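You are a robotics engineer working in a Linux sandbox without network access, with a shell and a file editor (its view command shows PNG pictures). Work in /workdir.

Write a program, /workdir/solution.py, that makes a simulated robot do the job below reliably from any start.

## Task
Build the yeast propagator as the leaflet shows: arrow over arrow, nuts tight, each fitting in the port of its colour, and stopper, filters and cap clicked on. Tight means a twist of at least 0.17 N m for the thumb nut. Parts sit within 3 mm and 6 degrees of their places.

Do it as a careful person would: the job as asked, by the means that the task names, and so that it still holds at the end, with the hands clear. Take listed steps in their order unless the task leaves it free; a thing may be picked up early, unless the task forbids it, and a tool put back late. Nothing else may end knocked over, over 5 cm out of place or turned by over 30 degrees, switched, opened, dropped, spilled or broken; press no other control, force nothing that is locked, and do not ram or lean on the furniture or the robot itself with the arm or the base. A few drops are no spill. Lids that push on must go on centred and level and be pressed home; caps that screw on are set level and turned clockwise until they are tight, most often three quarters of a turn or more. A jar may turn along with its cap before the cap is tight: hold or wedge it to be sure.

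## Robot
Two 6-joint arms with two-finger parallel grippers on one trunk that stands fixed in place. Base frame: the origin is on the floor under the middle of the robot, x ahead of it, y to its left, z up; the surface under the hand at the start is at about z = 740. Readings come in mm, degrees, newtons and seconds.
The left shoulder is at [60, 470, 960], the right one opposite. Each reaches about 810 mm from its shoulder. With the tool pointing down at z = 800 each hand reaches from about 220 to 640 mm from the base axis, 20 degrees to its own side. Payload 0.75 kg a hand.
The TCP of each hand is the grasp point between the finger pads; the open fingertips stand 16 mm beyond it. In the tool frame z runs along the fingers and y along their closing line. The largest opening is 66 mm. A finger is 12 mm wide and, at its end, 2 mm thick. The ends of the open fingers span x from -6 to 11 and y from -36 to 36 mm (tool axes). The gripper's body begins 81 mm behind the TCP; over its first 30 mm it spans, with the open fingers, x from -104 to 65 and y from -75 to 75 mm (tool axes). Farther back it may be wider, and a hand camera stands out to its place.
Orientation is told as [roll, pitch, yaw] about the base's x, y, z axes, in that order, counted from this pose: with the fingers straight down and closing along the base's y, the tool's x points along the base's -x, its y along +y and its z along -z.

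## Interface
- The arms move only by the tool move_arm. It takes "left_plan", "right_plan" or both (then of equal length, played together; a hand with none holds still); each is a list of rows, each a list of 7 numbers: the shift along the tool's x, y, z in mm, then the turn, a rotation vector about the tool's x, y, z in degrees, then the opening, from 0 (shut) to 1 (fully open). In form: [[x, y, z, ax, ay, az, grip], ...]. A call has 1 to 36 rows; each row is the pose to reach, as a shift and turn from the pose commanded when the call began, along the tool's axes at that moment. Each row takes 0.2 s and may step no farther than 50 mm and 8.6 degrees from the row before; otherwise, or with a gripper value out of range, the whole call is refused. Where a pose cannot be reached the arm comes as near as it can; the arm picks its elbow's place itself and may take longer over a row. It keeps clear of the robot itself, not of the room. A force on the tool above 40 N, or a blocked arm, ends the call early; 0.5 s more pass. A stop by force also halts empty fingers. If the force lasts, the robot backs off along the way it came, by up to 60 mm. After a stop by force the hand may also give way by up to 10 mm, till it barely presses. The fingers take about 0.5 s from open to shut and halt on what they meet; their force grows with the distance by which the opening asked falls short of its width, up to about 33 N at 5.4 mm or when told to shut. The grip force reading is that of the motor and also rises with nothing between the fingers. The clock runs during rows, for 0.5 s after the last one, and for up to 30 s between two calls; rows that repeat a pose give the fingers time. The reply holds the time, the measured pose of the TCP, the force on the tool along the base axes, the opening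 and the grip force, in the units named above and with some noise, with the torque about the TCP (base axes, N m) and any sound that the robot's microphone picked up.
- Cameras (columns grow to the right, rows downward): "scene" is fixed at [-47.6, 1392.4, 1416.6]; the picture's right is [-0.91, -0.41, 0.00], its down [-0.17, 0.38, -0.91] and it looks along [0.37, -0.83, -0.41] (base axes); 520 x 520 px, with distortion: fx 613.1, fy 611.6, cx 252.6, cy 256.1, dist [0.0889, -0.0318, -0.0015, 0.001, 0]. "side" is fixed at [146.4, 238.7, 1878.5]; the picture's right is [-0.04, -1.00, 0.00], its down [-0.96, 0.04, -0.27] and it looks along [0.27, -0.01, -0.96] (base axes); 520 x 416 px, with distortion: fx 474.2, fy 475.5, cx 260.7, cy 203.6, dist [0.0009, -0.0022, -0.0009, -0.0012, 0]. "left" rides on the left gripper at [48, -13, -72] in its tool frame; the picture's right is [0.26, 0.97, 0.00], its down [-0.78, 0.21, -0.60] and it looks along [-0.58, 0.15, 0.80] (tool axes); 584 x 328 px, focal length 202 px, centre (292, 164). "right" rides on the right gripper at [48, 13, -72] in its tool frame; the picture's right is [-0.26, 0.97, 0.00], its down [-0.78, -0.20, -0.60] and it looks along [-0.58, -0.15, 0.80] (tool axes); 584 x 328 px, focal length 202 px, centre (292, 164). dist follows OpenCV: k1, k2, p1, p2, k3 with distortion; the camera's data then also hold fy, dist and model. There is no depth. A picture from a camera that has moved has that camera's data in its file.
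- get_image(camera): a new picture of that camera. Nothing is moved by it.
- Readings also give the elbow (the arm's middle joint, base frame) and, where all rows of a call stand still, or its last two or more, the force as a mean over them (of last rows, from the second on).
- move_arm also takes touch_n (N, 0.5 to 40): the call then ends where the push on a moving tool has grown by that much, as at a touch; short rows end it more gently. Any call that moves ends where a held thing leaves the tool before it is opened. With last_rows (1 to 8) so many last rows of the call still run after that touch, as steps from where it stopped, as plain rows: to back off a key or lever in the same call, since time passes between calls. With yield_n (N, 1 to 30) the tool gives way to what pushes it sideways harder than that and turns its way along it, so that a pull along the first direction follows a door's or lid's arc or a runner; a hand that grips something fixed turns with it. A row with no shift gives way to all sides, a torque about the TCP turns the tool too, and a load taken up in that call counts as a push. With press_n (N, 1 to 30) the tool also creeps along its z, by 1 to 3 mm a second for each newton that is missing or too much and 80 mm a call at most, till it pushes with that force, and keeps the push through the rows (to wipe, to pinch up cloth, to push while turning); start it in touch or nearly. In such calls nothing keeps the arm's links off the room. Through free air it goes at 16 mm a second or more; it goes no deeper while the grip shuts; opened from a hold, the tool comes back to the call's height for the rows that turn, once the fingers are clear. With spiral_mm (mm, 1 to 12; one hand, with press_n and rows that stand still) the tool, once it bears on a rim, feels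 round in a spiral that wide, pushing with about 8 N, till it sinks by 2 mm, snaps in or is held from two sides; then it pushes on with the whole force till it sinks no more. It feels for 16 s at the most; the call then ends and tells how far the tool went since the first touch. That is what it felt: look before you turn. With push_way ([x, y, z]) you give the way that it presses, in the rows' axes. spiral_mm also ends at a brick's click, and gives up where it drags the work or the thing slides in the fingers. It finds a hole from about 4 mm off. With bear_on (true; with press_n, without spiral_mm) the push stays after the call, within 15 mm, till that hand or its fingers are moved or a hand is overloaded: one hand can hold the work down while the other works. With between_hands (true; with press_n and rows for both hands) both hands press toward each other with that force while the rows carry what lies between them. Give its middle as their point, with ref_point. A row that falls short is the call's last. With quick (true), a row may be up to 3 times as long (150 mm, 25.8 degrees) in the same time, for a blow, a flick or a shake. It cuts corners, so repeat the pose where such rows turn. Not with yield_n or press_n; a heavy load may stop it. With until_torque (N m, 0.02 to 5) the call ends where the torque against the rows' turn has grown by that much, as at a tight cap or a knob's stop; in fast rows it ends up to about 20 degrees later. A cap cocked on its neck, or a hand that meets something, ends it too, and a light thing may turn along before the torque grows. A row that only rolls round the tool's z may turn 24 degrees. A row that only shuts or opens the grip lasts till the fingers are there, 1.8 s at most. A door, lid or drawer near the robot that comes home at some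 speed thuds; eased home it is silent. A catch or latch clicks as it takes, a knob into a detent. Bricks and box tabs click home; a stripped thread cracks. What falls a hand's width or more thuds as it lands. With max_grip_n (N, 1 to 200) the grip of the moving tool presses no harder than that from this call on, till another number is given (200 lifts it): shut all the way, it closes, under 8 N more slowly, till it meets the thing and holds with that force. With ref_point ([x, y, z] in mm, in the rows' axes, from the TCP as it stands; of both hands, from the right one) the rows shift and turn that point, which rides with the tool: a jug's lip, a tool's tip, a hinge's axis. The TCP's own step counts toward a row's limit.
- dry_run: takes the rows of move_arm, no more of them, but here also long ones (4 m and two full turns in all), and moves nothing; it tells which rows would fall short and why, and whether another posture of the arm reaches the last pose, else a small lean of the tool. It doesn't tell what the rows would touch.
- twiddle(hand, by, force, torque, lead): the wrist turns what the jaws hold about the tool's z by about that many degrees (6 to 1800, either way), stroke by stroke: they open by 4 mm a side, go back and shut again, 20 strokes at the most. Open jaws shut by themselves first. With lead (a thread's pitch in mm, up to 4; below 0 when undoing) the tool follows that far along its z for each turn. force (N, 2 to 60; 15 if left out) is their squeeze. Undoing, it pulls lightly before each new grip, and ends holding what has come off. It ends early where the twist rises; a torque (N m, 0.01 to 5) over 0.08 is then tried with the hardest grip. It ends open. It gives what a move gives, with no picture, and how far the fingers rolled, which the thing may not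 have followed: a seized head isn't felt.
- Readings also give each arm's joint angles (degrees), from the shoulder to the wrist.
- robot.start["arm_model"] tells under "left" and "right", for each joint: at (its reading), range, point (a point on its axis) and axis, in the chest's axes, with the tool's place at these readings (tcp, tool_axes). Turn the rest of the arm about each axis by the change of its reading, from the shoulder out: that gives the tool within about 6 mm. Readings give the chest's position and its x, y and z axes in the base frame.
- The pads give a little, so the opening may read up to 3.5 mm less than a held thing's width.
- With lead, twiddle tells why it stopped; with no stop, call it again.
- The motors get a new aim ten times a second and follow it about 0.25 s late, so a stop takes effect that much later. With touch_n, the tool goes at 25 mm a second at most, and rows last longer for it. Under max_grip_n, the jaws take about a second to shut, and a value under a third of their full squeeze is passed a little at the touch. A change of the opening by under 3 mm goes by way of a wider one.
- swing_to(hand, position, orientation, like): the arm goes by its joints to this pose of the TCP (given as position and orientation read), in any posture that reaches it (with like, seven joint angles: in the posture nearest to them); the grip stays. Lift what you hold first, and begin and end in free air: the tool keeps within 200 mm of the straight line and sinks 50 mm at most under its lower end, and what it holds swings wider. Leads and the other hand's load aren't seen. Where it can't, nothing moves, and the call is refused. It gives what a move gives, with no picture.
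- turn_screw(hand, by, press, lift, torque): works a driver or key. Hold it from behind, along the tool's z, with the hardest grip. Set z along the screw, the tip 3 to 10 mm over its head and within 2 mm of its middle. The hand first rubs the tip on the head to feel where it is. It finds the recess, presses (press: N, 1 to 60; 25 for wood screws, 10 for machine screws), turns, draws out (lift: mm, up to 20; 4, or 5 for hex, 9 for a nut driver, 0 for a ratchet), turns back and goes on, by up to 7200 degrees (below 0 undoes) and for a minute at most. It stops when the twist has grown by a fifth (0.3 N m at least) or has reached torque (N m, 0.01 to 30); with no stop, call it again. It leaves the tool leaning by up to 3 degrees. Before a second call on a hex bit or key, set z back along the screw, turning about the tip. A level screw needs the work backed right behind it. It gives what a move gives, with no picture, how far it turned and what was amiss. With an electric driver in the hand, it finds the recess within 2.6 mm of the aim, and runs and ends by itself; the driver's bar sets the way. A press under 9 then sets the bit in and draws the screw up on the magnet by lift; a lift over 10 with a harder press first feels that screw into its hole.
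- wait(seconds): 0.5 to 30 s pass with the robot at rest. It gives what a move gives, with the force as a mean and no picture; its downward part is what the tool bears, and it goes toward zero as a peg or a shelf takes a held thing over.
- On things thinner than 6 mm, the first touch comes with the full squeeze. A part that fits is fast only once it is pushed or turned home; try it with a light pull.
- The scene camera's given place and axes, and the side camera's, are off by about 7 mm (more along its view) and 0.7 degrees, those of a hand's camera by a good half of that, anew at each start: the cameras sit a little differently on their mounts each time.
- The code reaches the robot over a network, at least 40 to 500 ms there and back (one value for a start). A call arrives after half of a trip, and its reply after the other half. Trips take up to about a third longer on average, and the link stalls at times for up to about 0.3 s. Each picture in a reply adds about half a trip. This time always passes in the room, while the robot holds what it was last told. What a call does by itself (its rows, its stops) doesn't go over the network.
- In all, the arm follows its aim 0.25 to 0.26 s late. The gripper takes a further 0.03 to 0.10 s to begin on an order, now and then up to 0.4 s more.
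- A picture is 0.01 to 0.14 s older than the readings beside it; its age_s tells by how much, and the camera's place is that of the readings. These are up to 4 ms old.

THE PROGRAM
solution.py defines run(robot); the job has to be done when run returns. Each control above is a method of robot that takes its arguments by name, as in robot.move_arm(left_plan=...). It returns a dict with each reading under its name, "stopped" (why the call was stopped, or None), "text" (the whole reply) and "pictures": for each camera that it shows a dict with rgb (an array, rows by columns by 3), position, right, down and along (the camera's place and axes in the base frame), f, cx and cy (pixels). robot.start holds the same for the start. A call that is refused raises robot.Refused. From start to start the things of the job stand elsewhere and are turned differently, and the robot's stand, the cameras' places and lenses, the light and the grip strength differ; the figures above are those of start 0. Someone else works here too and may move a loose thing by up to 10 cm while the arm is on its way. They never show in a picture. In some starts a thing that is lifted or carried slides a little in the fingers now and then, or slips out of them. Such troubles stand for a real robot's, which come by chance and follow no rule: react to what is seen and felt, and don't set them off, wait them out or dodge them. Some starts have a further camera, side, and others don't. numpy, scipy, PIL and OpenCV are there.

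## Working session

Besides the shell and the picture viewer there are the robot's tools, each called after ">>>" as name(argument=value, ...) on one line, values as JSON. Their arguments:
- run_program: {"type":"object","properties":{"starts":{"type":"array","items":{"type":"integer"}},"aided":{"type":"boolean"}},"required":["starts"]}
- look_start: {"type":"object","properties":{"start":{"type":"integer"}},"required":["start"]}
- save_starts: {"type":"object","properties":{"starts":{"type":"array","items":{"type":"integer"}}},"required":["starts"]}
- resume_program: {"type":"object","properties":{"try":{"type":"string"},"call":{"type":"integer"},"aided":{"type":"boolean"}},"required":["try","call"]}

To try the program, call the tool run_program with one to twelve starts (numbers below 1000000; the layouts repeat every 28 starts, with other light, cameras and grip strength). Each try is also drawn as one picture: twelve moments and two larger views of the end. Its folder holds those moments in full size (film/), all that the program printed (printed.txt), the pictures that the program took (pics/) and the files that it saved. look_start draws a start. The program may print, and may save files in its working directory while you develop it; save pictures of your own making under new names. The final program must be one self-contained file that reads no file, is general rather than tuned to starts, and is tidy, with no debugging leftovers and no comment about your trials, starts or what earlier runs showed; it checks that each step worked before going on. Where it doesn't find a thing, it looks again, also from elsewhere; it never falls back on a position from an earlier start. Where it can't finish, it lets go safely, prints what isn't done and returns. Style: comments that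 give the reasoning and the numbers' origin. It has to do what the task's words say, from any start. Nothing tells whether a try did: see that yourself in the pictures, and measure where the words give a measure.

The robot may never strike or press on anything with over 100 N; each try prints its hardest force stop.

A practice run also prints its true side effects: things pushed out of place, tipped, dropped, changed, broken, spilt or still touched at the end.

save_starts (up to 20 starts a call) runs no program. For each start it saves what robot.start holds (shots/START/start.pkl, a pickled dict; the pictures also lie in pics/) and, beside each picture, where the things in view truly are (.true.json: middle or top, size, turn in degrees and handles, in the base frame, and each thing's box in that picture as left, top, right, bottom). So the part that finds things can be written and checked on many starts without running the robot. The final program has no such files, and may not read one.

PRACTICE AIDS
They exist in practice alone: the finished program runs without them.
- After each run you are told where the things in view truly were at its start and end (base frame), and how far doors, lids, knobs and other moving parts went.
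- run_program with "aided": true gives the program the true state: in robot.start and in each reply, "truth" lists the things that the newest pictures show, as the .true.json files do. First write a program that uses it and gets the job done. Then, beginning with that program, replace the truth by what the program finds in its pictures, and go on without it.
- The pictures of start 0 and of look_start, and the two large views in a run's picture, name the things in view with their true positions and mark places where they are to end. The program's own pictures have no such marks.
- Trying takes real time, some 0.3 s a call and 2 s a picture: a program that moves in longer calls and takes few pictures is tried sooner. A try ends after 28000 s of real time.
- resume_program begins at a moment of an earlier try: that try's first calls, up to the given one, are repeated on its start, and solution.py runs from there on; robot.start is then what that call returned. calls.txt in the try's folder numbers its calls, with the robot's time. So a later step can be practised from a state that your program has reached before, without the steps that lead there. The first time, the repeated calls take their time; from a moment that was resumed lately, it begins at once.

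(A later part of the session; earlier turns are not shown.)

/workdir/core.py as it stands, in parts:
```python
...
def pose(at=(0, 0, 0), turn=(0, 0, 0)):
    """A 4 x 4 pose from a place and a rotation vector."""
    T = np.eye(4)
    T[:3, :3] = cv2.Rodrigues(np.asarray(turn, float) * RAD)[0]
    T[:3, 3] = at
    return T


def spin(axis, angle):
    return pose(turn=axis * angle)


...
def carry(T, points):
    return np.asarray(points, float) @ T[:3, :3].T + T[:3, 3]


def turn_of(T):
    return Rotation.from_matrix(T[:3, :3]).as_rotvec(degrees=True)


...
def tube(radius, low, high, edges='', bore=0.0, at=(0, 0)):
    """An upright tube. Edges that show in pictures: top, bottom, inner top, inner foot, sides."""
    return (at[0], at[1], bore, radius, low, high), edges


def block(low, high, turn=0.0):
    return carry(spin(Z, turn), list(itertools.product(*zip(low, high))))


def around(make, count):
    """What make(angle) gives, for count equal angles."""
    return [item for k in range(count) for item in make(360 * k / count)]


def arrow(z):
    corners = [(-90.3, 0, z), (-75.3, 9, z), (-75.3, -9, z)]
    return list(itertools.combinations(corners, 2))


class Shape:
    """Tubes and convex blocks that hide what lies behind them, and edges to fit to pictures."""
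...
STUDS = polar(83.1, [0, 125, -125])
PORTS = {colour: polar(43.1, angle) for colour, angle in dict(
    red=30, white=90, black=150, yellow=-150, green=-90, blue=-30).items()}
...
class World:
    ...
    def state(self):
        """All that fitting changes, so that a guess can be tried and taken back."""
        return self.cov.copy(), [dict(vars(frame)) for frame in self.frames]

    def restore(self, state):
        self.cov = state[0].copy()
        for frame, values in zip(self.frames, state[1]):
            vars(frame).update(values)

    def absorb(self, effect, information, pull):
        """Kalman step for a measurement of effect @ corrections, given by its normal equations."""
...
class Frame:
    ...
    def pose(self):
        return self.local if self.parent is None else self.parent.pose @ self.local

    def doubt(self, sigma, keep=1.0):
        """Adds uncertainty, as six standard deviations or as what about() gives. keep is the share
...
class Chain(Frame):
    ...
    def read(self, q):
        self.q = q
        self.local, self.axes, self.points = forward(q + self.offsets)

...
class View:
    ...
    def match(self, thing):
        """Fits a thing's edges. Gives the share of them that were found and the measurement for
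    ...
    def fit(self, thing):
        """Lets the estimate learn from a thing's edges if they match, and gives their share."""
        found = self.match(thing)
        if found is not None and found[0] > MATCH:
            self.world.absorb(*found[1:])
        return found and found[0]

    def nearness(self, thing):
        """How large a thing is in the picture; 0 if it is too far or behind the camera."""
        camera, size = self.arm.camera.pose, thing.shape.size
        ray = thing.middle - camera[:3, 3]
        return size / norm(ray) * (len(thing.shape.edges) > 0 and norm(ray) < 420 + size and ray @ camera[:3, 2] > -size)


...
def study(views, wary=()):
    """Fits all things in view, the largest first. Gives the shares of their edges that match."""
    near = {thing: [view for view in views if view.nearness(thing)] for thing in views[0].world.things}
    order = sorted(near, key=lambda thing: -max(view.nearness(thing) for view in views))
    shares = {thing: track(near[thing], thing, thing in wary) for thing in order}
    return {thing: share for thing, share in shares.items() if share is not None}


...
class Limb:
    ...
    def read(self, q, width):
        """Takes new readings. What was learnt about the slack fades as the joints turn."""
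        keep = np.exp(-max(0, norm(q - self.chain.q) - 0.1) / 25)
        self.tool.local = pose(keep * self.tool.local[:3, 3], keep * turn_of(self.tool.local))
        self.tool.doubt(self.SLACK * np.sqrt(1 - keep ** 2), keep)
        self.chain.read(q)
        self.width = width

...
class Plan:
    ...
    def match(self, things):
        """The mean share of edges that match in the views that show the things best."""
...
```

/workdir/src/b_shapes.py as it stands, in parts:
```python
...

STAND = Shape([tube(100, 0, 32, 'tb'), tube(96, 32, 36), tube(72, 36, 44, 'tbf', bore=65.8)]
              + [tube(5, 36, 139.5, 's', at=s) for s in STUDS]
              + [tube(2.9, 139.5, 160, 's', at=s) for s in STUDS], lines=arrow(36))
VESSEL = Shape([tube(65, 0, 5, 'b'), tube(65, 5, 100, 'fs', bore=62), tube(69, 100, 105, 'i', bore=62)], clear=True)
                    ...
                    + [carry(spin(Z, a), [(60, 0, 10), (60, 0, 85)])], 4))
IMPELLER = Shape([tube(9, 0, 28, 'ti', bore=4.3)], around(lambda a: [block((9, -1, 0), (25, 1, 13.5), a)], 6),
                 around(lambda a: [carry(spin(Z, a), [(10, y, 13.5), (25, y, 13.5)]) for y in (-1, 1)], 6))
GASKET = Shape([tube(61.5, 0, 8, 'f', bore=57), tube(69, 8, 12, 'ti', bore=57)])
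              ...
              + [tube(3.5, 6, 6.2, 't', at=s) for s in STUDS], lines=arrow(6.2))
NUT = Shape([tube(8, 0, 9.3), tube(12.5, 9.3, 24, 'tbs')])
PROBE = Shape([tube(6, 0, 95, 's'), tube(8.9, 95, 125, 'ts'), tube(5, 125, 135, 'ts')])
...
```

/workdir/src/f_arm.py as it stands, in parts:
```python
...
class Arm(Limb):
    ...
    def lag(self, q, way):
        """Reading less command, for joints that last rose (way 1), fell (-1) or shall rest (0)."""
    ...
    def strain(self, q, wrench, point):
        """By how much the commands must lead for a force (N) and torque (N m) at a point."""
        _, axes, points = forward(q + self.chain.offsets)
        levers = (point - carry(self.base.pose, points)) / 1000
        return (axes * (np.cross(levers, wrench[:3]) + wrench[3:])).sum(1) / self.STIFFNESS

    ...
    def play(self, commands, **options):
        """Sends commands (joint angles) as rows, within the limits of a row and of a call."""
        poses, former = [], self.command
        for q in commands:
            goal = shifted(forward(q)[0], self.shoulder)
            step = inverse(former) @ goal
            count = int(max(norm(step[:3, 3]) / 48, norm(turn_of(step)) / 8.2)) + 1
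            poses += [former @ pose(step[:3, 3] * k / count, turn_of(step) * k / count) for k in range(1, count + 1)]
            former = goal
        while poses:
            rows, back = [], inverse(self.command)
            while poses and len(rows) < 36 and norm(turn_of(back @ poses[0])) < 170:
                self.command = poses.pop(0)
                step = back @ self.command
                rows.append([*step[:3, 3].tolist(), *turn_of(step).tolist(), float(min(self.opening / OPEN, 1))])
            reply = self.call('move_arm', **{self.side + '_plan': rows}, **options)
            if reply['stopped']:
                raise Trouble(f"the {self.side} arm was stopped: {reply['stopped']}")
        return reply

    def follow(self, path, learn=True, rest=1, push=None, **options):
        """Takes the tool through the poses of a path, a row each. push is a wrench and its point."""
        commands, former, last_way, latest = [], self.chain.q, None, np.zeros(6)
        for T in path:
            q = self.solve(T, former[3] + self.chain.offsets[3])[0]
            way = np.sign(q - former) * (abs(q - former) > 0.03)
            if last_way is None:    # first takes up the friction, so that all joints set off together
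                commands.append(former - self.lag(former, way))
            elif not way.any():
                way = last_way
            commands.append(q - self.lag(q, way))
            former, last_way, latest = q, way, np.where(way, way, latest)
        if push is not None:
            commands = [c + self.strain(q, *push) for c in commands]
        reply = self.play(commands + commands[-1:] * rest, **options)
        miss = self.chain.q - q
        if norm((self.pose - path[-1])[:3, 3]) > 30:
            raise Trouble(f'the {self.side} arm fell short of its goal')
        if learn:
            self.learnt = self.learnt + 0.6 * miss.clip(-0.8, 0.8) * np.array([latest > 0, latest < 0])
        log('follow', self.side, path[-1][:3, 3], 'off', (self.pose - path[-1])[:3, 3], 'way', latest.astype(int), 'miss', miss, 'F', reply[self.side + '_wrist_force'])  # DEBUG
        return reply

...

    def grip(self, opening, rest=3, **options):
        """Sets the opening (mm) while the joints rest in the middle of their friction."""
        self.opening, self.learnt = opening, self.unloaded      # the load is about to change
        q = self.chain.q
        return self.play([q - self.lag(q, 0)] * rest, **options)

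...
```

View /workdir/v/a.png

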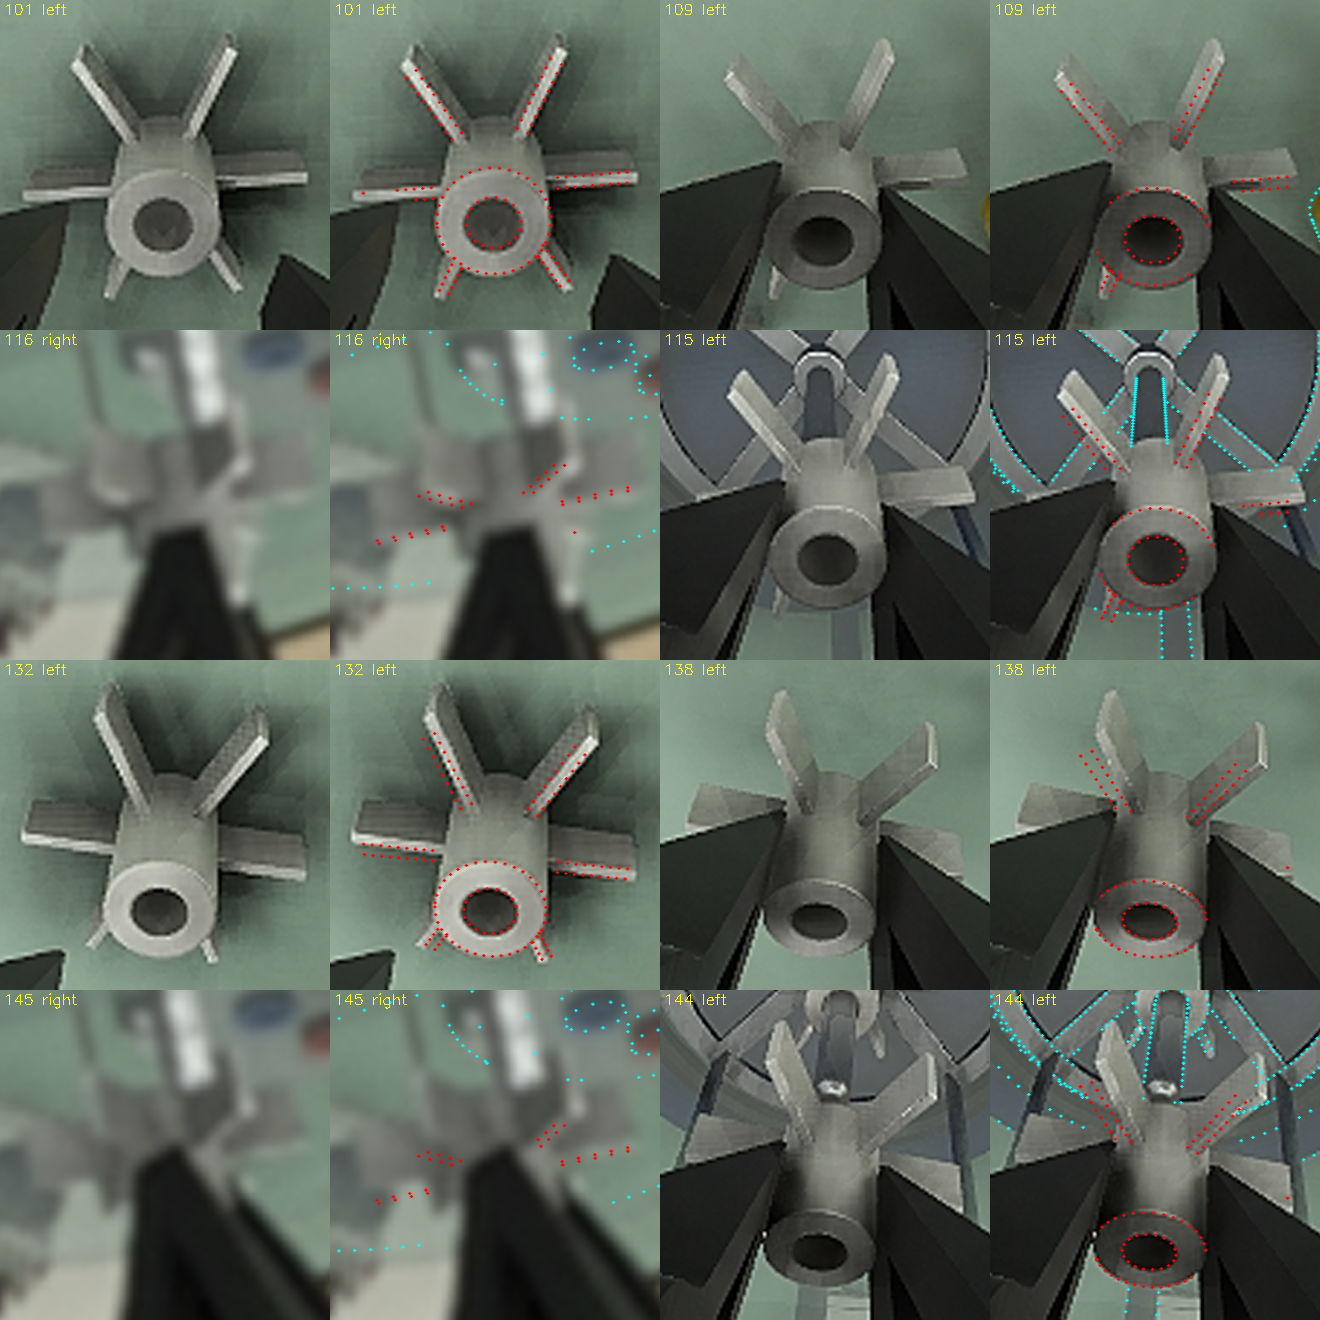

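```bash
cd /workdir; cat > tune.py <<'EOF'
import harness, core as c, numpy as np, glob, copy
from core import *
def load(run,n):
    rig,(vs,wary)=harness.load(glob.glob(f'runs/{run}*/snap/{n:04d}.pkl')[0])
    for v in vs: v.__dict__.pop('image',None)
    return rig,vs,wary
class Case:
    def __init__(s,run,n,name,free):
        s.rig,s.vs,w=load(run,n); s.t=s.rig.parts[name]; s.n=n
        for t in sorted(s.rig.world.things,key=lambda t:-t.shape.size):
            if t is not s.t:
                for v in s.vs:
                    if v.nearness(t): v.fit(t)
        s.t.doubt(np.array(free,float)); s.state=s.rig.world.state()
    def score(s,shape):
        s.rig.world.restore(s.state); s.t.shape=shape; out=[]
        for v in s.vs:
            f=v.match(s.t)
            if f is not None: s.rig.world.absorb(*f[1:])
        for v in s.vs:
            if v.match(s.t) is not None:
                _,px,miss,sure,_,_=v.last; out.append((np.mean(sure*np.exp(-(miss/.6)**2)),min(len(px),60)))
        return out
def total(cases,shape):
    o=np.array([x for k in cases for x in k.score(shape)]); return (o[:,0]*o[:,1]).sum()/o[:,1].sum()
def tune(cases,make,p,steps,rounds=2):
    p=dict(p); best=total(cases,make(**p)); print('start',round(best,3))
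    for r in range(rounds):
        for k,st in steps.items():
            res=[(total(cases,make(**{**p,k:p[k]+d*st/(1+r)})),p[k]+d*st/(1+r)) for d in (-3,-2,-1,0,1,2,3)]
            best,p[k]=max(res); print(k,[(round(v,2),round(float(s),3)) for s,v in res],flush=True)
    return p
EOF
cat > t15.py <<'EOF'
from tune import *
cs=[Case(r,n,nm,(0,0,6,1,1,0) if tb else (2,2,6,1,1,1)) for r,nm,ns in (('014','impeller 1',((99,1),(101,1),(109,0),(116,0),(119,0))),('015','impeller 2',((130,1),(132,1),(138,0),(145,0),(148,0)))) for n,tb in ns]
def make(h,R,w,H,r,b): return Shape([tube(r, 0, H, 'ti', bore=b)], around(lambda a: [block((9, -w, 0), (R, w, h), a)], 6),
                 around(lambda a: [carry(spin(Z, a), [(10, y, h), (R, y, h)]) for y in (-w, w)]+[carry(spin(Z, a), [(R,0,h-8),(R,0,h)])], 6))
print(tune(cs,make,dict(h=12,R=26,w=1,H=28,r=9,b=4.3),dict(h=1,R=1,w=.2,H=.5,r=.2,b=.2)))
EOF
time python t15.py
```

```text
start 0.627
h [(9.0, 0.483), (10.0, 0.542), (11.0, 0.609), (12.0, 0.627), (13.0, 0.574), (14.0, 0.513), (15.0, 0.47)]
R [(23.0, 0.596), (24.0, 0.618), (25.0, 0.616), (26.0, 0.627), (27.0, 0.566), (28.0, 0.559), (29.0, 0.535)]
w [(0.4, 0.496), (0.6, 0.535), (0.8, 0.611), (1.0, 0.627), (1.2, 0.541), (1.4, 0.484), (1.6, 0.463)]
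H [(26.5, 0.524), (27.0, 0.57), (27.5, 0.591), (28.0, 0.627), (28.5, 0.63), (29.0, 0.6), (29.5, 0.577)]
r [(8.4, 0.579), (8.6, 0.603), (8.8, 0.618), (9.0, 0.63), (9.2, 0.632), (9.4, 0.598), (9.6, 0.555)]
b [(3.7, 0.574), (3.9, 0.574), (4.1, 0.6), (4.3, 0.632), (4.5, 0.658), (4.7, 0.636), (4.9, 0.605)]
h [(10.5, 0.529), (11.0, 0.551), (11.5, 0.618), (12.0, 0.658), (12.5, 0.63), (13.0, 0.607), (13.5, 0.568)]
R [(24.5, 0.64), (25.0, 0.637), (25.5, 0.664), (26.0, 0.658), (26.5, 0.628), (27.0, 0.592), (27.5, 0.592)]
w [(0.7, 0.576), (0.8, 0.617), (0.9, 0.66), (1.0, 0.664), (1.1, 0.64), (1.2, 0.597), (1.3, 0.547)]
H [(27.75, 0.65), (28.0, 0.664), (28.25, 0.674), (28.5, 0.664), (28.75, 0.647), (29.0, 0.617), (29.25, 0.588)]
r [(8.9, 0.667), (9.0, 0.674), (9.1, 0.679), (9.2, 0.674), (9.3, 0.656), (9.4, 0.636), (9.5, 0.614)]
b [(4.2, 0.635), (4.3, 0.653), (4.4, 0.673), (4.5, 0.679), (4.6, 0.677), (4.7, 0.663), (4.8, 0.644)]
{'h': 12.0, 'R': 25.5, 'w': 1.0, 'H': 28.25, 'r': 9.1, 'b': 4.5}
real	0m17.076s
user	0m16.989s
sys	0m0.072s
```

```bash
cd /workdir; python - <<'EOF'
s=open('src/b_shapes.py').read()
s=s.replace("""IMPELLER = Shape([tube(9, 0, 28, 'ti', bore=4.3)], around(lambda a: [block((9, -1, 0), (25, 1, 13.5), a)], 6),
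                 around(lambda a: [carry(spin(Z, a), [(10, y, 13.5), (25, y, 13.5)]) for y in (-1, 1)], 6))""",
"""IMPELLER = Shape([tube(9, 0, 28, 'ti', bore=4.5)], around(lambda a: [block((9, -1, 0), (25.7, 1, 12), a)], 6),
                 around(lambda a: [carry(spin(Z, a), [(10, y, 12), (25.7, y, 12)]) for y in (-1, 1)]
                        + [carry(spin(Z, a), [(25.7, 0, 4), (25.7, 0, 12)])], 6))""")
open('src/b_shapes.py','w').write(s)
EOF
cat > t15.py <<'EOF'
from tune import *
cs=[Case(r,n,'nut 2',(0,0,0,1,1,0) if tb else (1,1,0,1,1,1)) for r,n,tb in (('016',213,1),('016',215,1),('016',221,0),('016',225,0),('016',228,0),('016',231,0),('017',325,0),('017',305,0),('018',361,0))]
def make(r,R,h,H): return Shape([tube(r, 0, h,'sb'), tube(R, h, H, 'tbs')])
print(tune(cs,make,dict(r=8,R=12.5,h=9.3,H=24),dict(r=1,R=.2,h=1,H=.5)))
EOF
python t15.py; python show.py 016 215,221,228,227,231,230 crop="nut 2" dots=2 size=330 pad=1.6
```

```text
start 0.657
r [(5.0, 0.656), (6.0, 0.659), (7.0, 0.67), (8.0, 0.657), (9.0, 0.641), (10.0, 0.595), (11.0, 0.575)]
R [(11.9, 0.524), (12.1, 0.577), (12.3, 0.645), (12.5, 0.67), (12.7, 0.625), (12.9, 0.587), (13.1, 0.558)]
h [(6.3, 0.527), (7.3, 0.555), (8.3, 0.602), (9.3, 0.67), (10.3, 0.673), (11.3, 0.637), (12.3, 0.562)]
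H [(22.5, 0.591), (23.0, 0.642), (23.5, 0.671), (24.0, 0.673), (24.5, 0.682), (25.0, 0.663), (25.5, 0.631)]
r [(5.5, 0.668), (6.0, 0.676), (6.5, 0.679), (7.0, 0.682), (7.5, 0.682), (8.0, 0.67), (8.5, 0.657)]
R [(12.2, 0.577), (12.3, 0.637), (12.4, 0.671), (12.5, 0.682), (12.6, 0.667), (12.7, 0.643), (12.8, 0.622)]
h [(8.8, 0.598), (9.3, 0.632), (9.8, 0.66), (10.3, 0.682), (10.8, 0.675), (11.3, 0.656), (11.8, 0.628)]
H [(23.75, 0.669), (24.0, 0.672), (24.25, 0.68), (24.5, 0.682), (24.75, 0.672), (25.0, 0.658), (25.25, 0.639)]
{'r': 7.5, 'R': 12.5, 'h': 10.3, 'H': 24.5}
```

View /workdir/v/a.png

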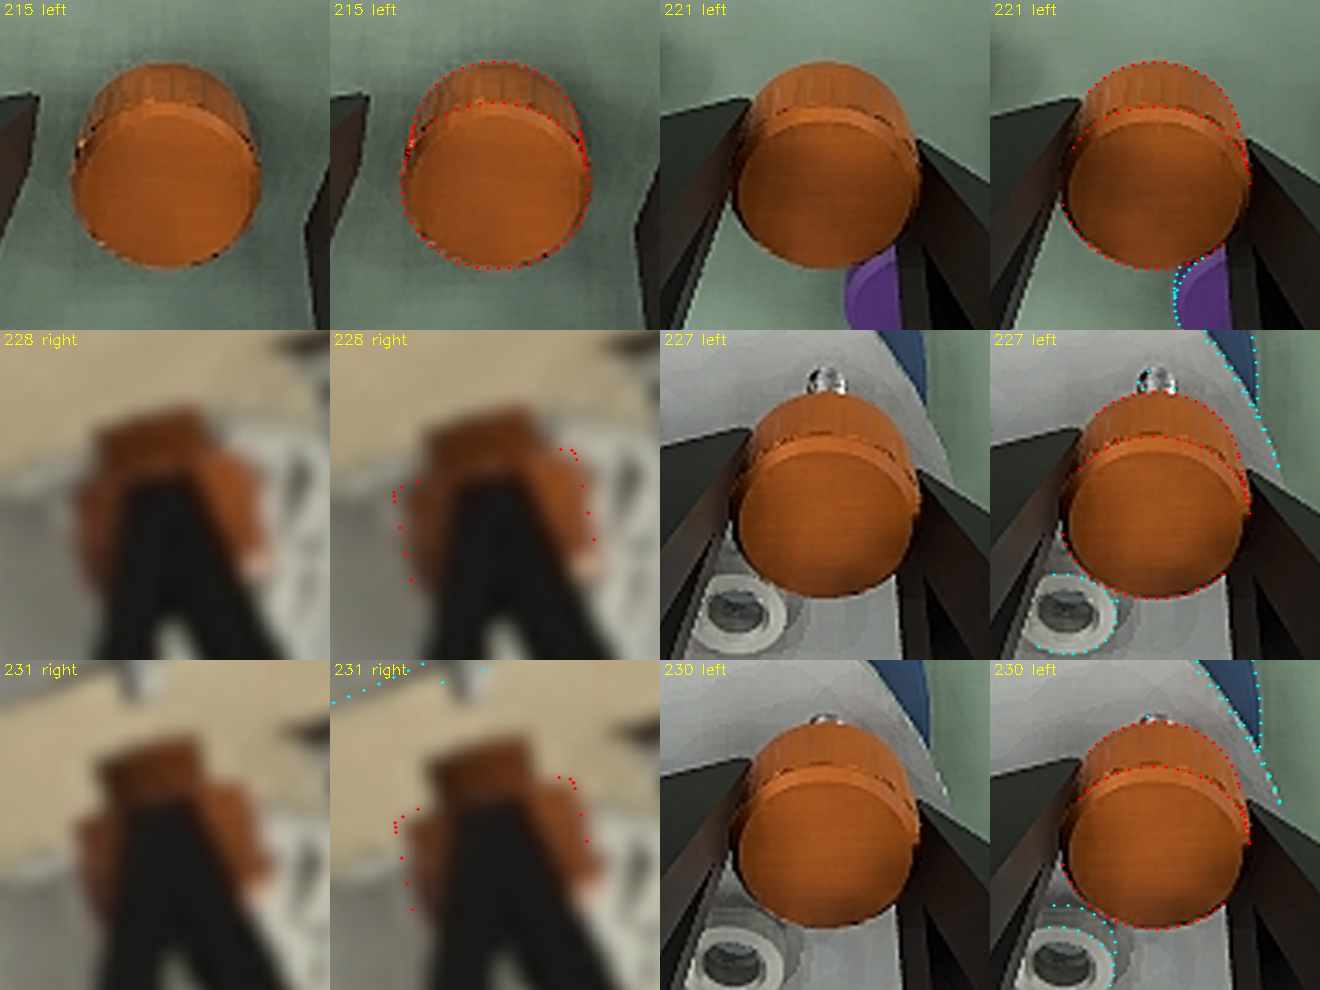

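```bash
cd /workdir; cat > t15.py <<'EOF'
from tune import *
rig,vs,w=load('018',361); study(vs,w)
for n in ('stand','vessel','baffle cage','gasket','head plate','nut 2'): print(n,rig.parts[n].pose[:3,3],turn_of(rig.parts[n].pose))
cs=[Case(r,n,'head plate',(0,0,1,1,1,0) if tb else (.5,.5,1,1,1,1)) for r,n,tb in (('015',186,1),('015',188,1),('015',192,0),('015',199,0),('015',210,0),('016',225,0),('016',231,0),('017',305,0),('018',361,0))]
def make(R,t,B,Bh,Bb,P,Ph,Pb,Pr): return Shape([tube(R, 0, t, 'tb'), tube(B, t, Bh, 'ts', bore=Bb)]
              + [tube(P, t, Ph, 'tb', bore=Pb, at=p*Pr/43.1) for p in PORTS.values()]
              + [tube(3.5, t-.2, t, 't', at=s) for s in STUDS], lines=arrow(t))
print(tune(cs,make,dict(R=96,t=6.2,B=14,Bh=28,Bb=8.2,P=11.4,Ph=14,Pb=6,Pr=43.1),dict(R=.25,t=.4,B=.2,Bh=.4,P=.2,Ph=.3,Pr=.1),1))
EOF
python t15.py; python show.py 018 361,360 s=2.2 cols=1
```

```text
stand [511.1  265.12 740.  ] [-0.   -0.    0.39]
vessel [511.48 264.16 773.57] [ -0.38   0.56 150.04]
baffle cage [511.28 266.04 779.43] [   0.16   -0.25 -134.7 ]
gasket [511.34 265.12 872.01] [  0.05  -0.08 130.37]
head plate [511.97 264.57 883.94] [-0.09  0.03  0.4 ]
nut 2 [463.38 332.99 889.09] [-0.05  0.13  0.4 ]
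start 0.684
R [(95.25, 0.593), (95.5, 0.636), (95.75, 0.672), (96.0, 0.684), (96.25, 0.667), (96.5, 0.629), (96.75, 0.592)]
t [(5.0, 0.537), (5.4, 0.609), (5.8, 0.671), (6.2, 0.684), (6.6, 0.654), (7.0, 0.603), (7.4, 0.542)]
B [(13.4, 0.653), (13.6, 0.661), (13.8, 0.674), (14.0, 0.684), (14.2, 0.678), (14.4, 0.665), (14.6, 0.656)]
Bh [(26.8, 0.663), (27.2, 0.667), (27.6, 0.675), (28.0, 0.684), (28.4, 0.686), (28.8, 0.677), (29.2, 0.668)]
P [(10.8, 0.561), (11.0, 0.583), (11.2, 0.632), (11.4, 0.686), (11.6, 0.651), (11.8, 0.561), (12.0, 0.511)]
Ph [(13.1, 0.623), (13.4, 0.653), (13.7, 0.677), (14.0, 0.686), (14.3, 0.672), (14.6, 0.643), (14.9, 0.607)]
Pr [(42.8, 0.642), (42.9, 0.663), (43.0, 0.68), (43.1, 0.686), (43.2, 0.68), (43.3, 0.664), (43.4, 0.638)]
{'R': 96.0, 't': 6.2, 'B': 14.0, 'Bh': 28.4, 'Bb': 8.2, 'P': 11.4, 'Ph': 14.0, 'Pb': 6, 'Pr': 43.1}
```

View /workdir/v/a.png

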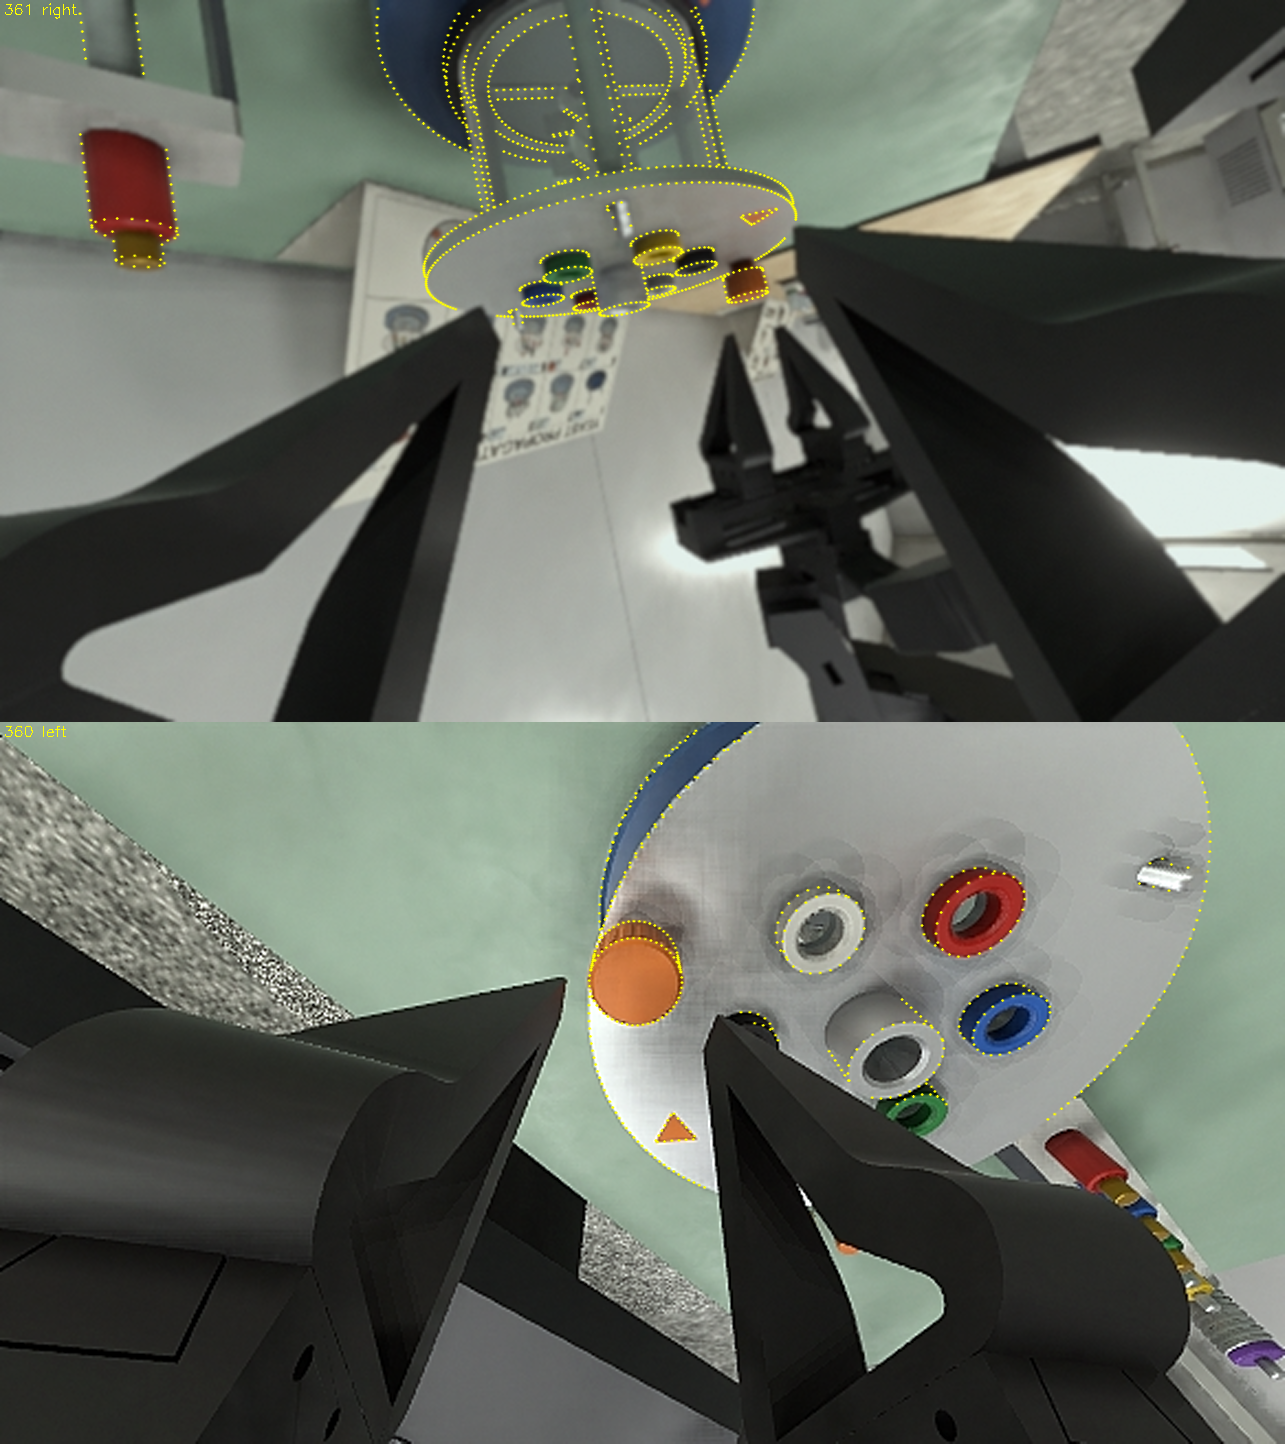

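```bash
cd /workdir; cat > t15.py <<'EOF'
from tune import *
cs=[Case(r,n,'stand',(0,0,1,1,1,0)) for r,n in (('014',55),('014',61),('014',69),('014',85),('014',96),('014',116),('015',145),('015',172),('015',183))]
def make(R,h,R2,h2,ro,ri,hr,pr,ph,sr,sh): return Shape([tube(R, 0, h, 'tb'), tube(R2, h, h2), tube(ro, h2, hr, 'tbf', bore=ri)]
              + [tube(pr, h2, ph, 's', at=s) for s in STUDS]
              + [tube(sr, ph, sh, 's', at=s) for s in STUDS], lines=arrow(h2))
print(tune(cs,make,dict(R=100,h=32,R2=96,h2=36,ro=72,ri=65.8,hr=44,pr=5,ph=139.5,sr=2.9,sh=160),dict(R=.3,h=1,h2=1,ro=.3,ri=.3,hr=1,pr=.2,sr=.15),2))
EOF
python t15.py; python show.py 014 54,60 s=2.2 cols=1
```

```text
start 0.527
R [(99.1, 0.431), (99.4, 0.476), (99.7, 0.518), (100.0, 0.527), (100.3, 0.494), (100.6, 0.434), (100.9, 0.389)]
h [(29.0, 0.442), (30.0, 0.462), (31.0, 0.504), (32.0, 0.527), (33.0, 0.465), (34.0, 0.387), (35.0, 0.366)]
h2 [(33.0, 0.5), (34.0, 0.508), (35.0, 0.53), (36.0, 0.527), (37.0, 0.498), (38.0, 0.472), (39.0, 0.447)]
ro [(71.1, 0.438), (71.4, 0.484), (71.7, 0.511), (72.0, 0.53), (72.3, 0.532), (72.6, 0.516), (72.9, 0.493)]
ri [(64.9, 0.525), (65.2, 0.528), (65.5, 0.53), (65.8, 0.532), (66.1, 0.527), (66.4, 0.519), (66.7, 0.51)]
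hr [(41.0, 0.476), (42.0, 0.478), (43.0, 0.492), (44.0, 0.532), (45.0, 0.546), (46.0, 0.492), (47.0, 0.471)]
pr [(4.4, 0.495), (4.6, 0.516), (4.8, 0.541), (5.0, 0.546), (5.2, 0.525), (5.4, 0.502), (5.6, 0.481)]
sr [(2.45, 0.532), (2.6, 0.536), (2.75, 0.542), (2.9, 0.546), (3.05, 0.543), (3.2, 0.538), (3.35, 0.534)]
R [(99.55, 0.516), (99.7, 0.536), (99.85, 0.546), (100.0, 0.546), (100.15, 0.538), (100.3, 0.517), (100.45, 0.49)]
h [(30.5, 0.476), (31.0, 0.503), (31.5, 0.531), (32.0, 0.546), (32.5, 0.535), (33.0, 0.51), (33.5, 0.473)]
h2 [(33.5, 0.522), (34.0, 0.525), (34.5, 0.531), (35.0, 0.546), (35.5, 0.553), (36.0, 0.553), (36.5, 0.542)]
ro [(71.85, 0.559), (72.0, 0.567), (72.15, 0.566), (72.3, 0.553), (72.45, 0.535), (72.6, 0.509), (72.75, 0.485)]
ri [(65.35, 0.57), (65.5, 0.57), (65.65, 0.569), (65.8, 0.567), (65.95, 0.565), (66.1, 0.559), (66.25, 0.555)]
hr [(43.5, 0.517), (44.0, 0.539), (44.5, 0.562), (45.0, 0.57), (45.5, 0.554), (46.0, 0.529), (46.5, 0.51)]
pr [(4.7, 0.552), (4.8, 0.564), (4.9, 0.571), (5.0, 0.57), (5.1, 0.561), (5.2, 0.548), (5.3, 0.536)]
sr [(2.67, 0.565), (2.75, 0.569), (2.82, 0.571), (2.9, 0.571), (2.98, 0.571), (3.05, 0.568), (3.12, 0.566)]
{'R': 99.85, 'h': 32.0, 'R2': 96, 'h2': 35.5, 'ro': 72.0, 'ri': 65.5, 'hr': 45.0, 'pr': 4.9, 'ph': 139.5, 'sr': 2.9, 'sh': 160}
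```

View /workdir/v/a.png

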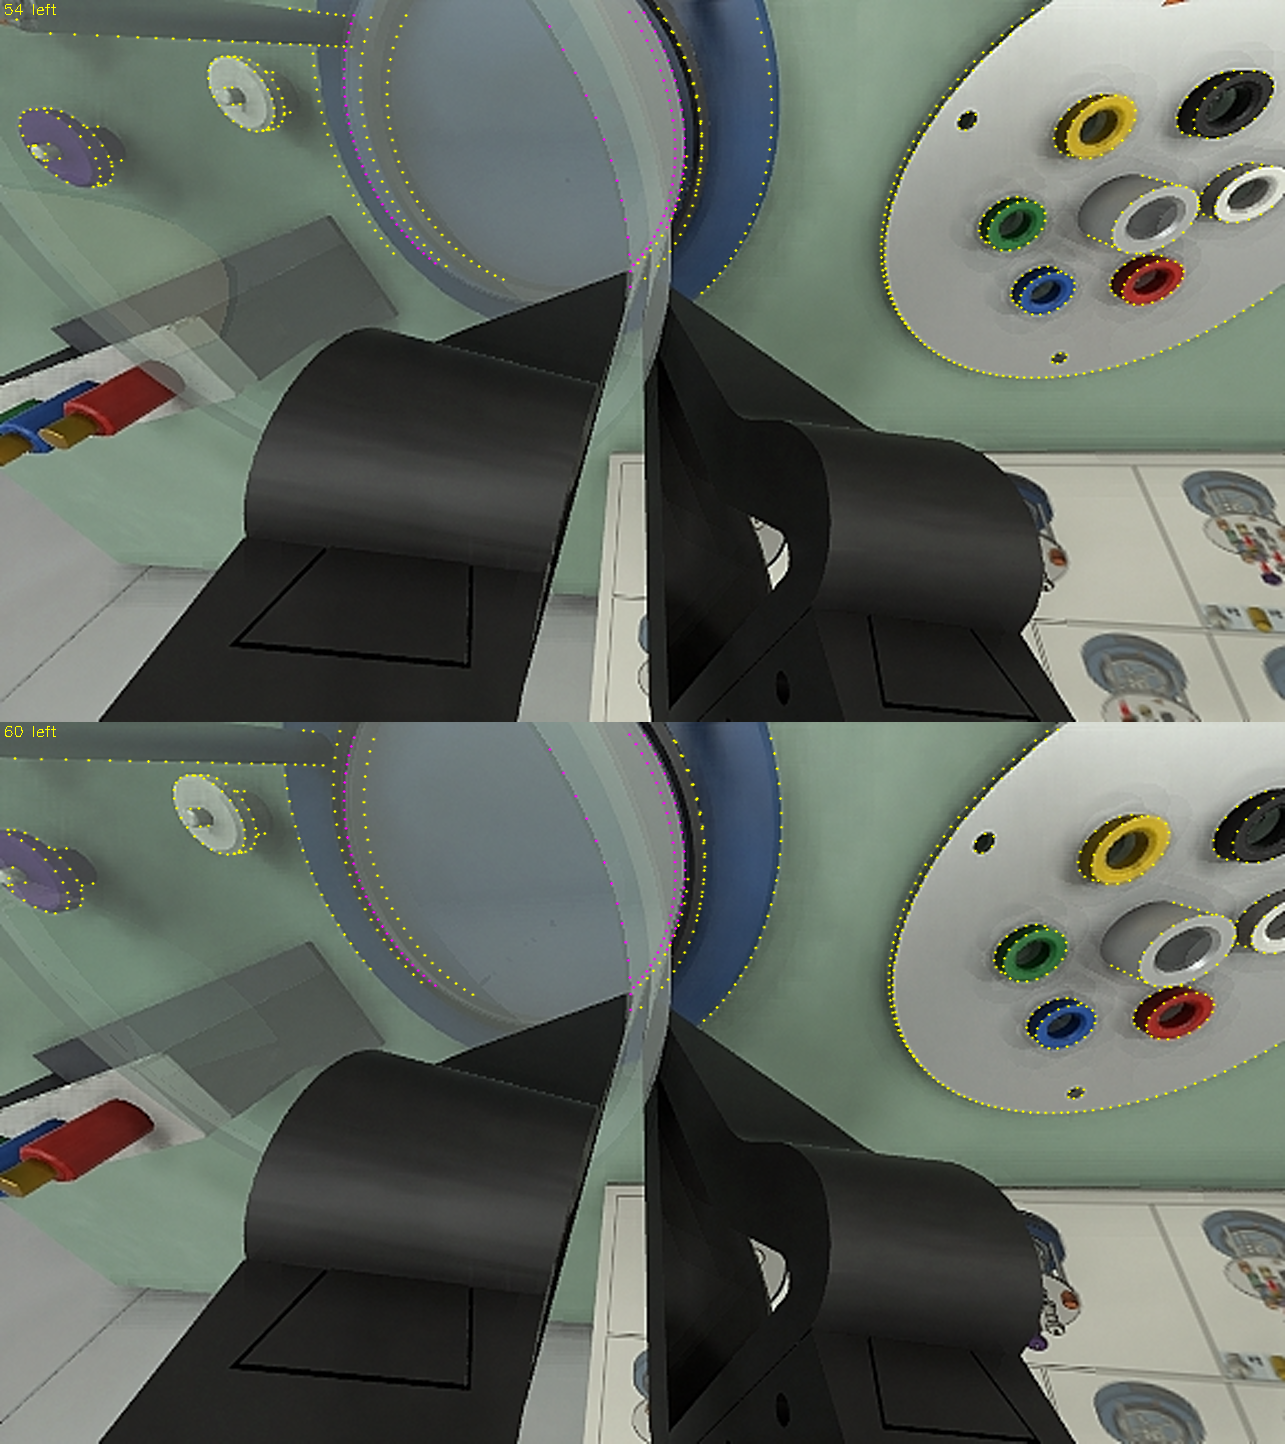

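```bash
cd /workdir; python - <<'EOF'
s=open('src/b_shapes.py').read()
s=s.replace("""STAND = Shape([tube(100, 0, 32, 'tb'), tube(96, 32, 36), tube(72, 36, 44, 'tbf', bore=65.8)]""","""STAND = Shape([tube(100, 0, 32, 'tb'), tube(96, 32, 34), tube(72, 35.5, 45, 'tbf', bore=65.6)]""")
s=s.replace("lines=arrow(36))","lines=arrow(35.7))")
s=s.replace("NUT = Shape([tube(8, 0, 9.3), tube(12.5, 9.3, 24, 'tbs')])","NUT = Shape([tube(7.5, 0, 10, 'sb'), tube(12.5, 10, 24.2, 'tbs')])")
open('src/b_shapes.py','w').write(s)

s=open('src/f_arm.py').read()
s=s.replace("""        poses, former = [], self.command
        for q in commands:""","""        poses, former, pace = [], self.command, 3 if options.get('quick') else 1
        for q in commands:""")
s=s.replace("count = int(max(norm(step[:3, 3]) / 48, norm(turn_of(step)) / 8.2)) + 1","count = int(max(norm(step[:3, 3]) / 48, norm(turn_of(step)) / 8.2) / pace) + 1")
s=s.replace('''    def follow(self, path, learn=True, rest=1, push=None, **options):
        """Takes the tool through the poses of a path, a row each. push is a wrench and its point."""''','''    def follow(self, path, learn=True, rest=1, **options):
        """Takes the tool through the poses of a path, a row each."""''')
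s=s.replace("""        if push is not None:
            commands = [c + self.strain(q, *push) for c in commands]
""","")
s=s.replace('''    def grip(self, opening''','''    def press(self, force, point):
        """Pushes down at a point from where the tool is, with a force (N) that grows row by row."""
        q = self.chain.q
        lead = self.strain(q, np.array([0, 0, -force, 0, 0, 0]), point)
        shares = np.linspace(0, 1, int(force / 3) + 2).tolist() + [1]
        reply = self.play([q - self.lag(q, np.sign(lead)) + share * lead for share in shares])
        log('press', force, 'dq', self.chain.q - q, 'F', reply[self.side + '_wrist_force'], 'at', self.pose[:3, 3])  # DEBUG
        return reply

    def grip(self, opening''')
open('src/f_arm.py','w').write(s)
EOF
python - <<'EOF'
import pickle
C=pickle.load(open('/workdir/runs/020_start0/calls.pkl','rb'))
print(C[5][3]); 
import numpy as np
print(np.diff([[c[3]['real'],c[3]['cpu'],c[3]['t']] for c in C],axis=0).round(1).tolist())
EOF
```

```text
{'stopped': None, 'text': "t: 662.5\nleft_position: [459.4, 328.9, 909.7]\nleft_orientation: [-1.0, -2.2, 129.8]\nleft_wrist_force: [-0.1, -0.7, -2.0]\nleft_wrist_torque: [-0.06, -0.15, 0.02]\nleft_grip_width: 33.2\nleft_grasp_force: 0.1\nleft_joint angles: [20.4, 18.5, 0.0, 94.3, -2.1, 68.6, 150.9]\nleft_elbow: [203.9, 418.8, 1227.7]\nright_position: [413.9, 133.8, 936.7]\nright_orientation: [-10.8, -46.3, 81.0]\nright_wrist_force: [0.3, 1.2, -0.3]\nright_wrist_torque: [0.01, 0.03, -0.01]\nright_grip_width: 65.9\nright_grasp_force: 0.0\nright_joint angles: [57.9, 46.6, 0.0, 53.0, 10.9, 33.9, -24.9]\nright_elbow: [200.9, -252.0, 1120.6]\nleft joints allow a turn about the tool's z of: [320.0, -20.0]\nchest position: [-0.1, -0.1, 959.9]\nchest axes: [[1.0, 0.0, 0.0], [0.0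, 1.0, 0.0], [0.0, 0.0, 1.0]]", 't': 662.5, 'left_position': [459.4, 328.9, 909.7], 'left_orientation': [-1.0, -2.2, 129.8], 'left_wrist_force': [-0.1, -0.7, -2.0], 'left_wrist_torque': [-0.06, -0.15, 0.02], 'left_grip_width': 33.2, 'left_grasp_force': 0.1, 'left_joint angles': [20.4, 18.5, 0.0, 94.3, -2.1, 68.6, 150.9], 'left_elbow': [203.9, 418.8, 1227.7], 'right_position': [413.9, 133.8, 936.7], 'right_orientation': [-10.8, -46.3, 81.0], 'right_wrist_force': [0.3, 1.2, -0.3], 'right_wrist_torque': [0.01, 0.03, -0.01], 'right_grip_width': 65.9, 'right_grasp_force': 0.0, 'right_joint angles': [57.9, 46.6, 0.0, 53.0, 10.9, 33.9, -24.9], 'right_elbow': [200.9, -252.0, 1120.6], "left joints allow a turn about the tool's z of": [320.0, -20.0], 'chest position': [-0.1, -0.1, 959.9], 'chest axes': [[1.0, 0.0, 0.0], [0.0, 1.0, 0.0], [0.0, 0.0, 1.0]], 'real': 7.854108572006226, 'cpu': 0.341460741}Traceback (most recent call last):
  File "<stdin>", line 5, in <module>
KeyError: 't'
```

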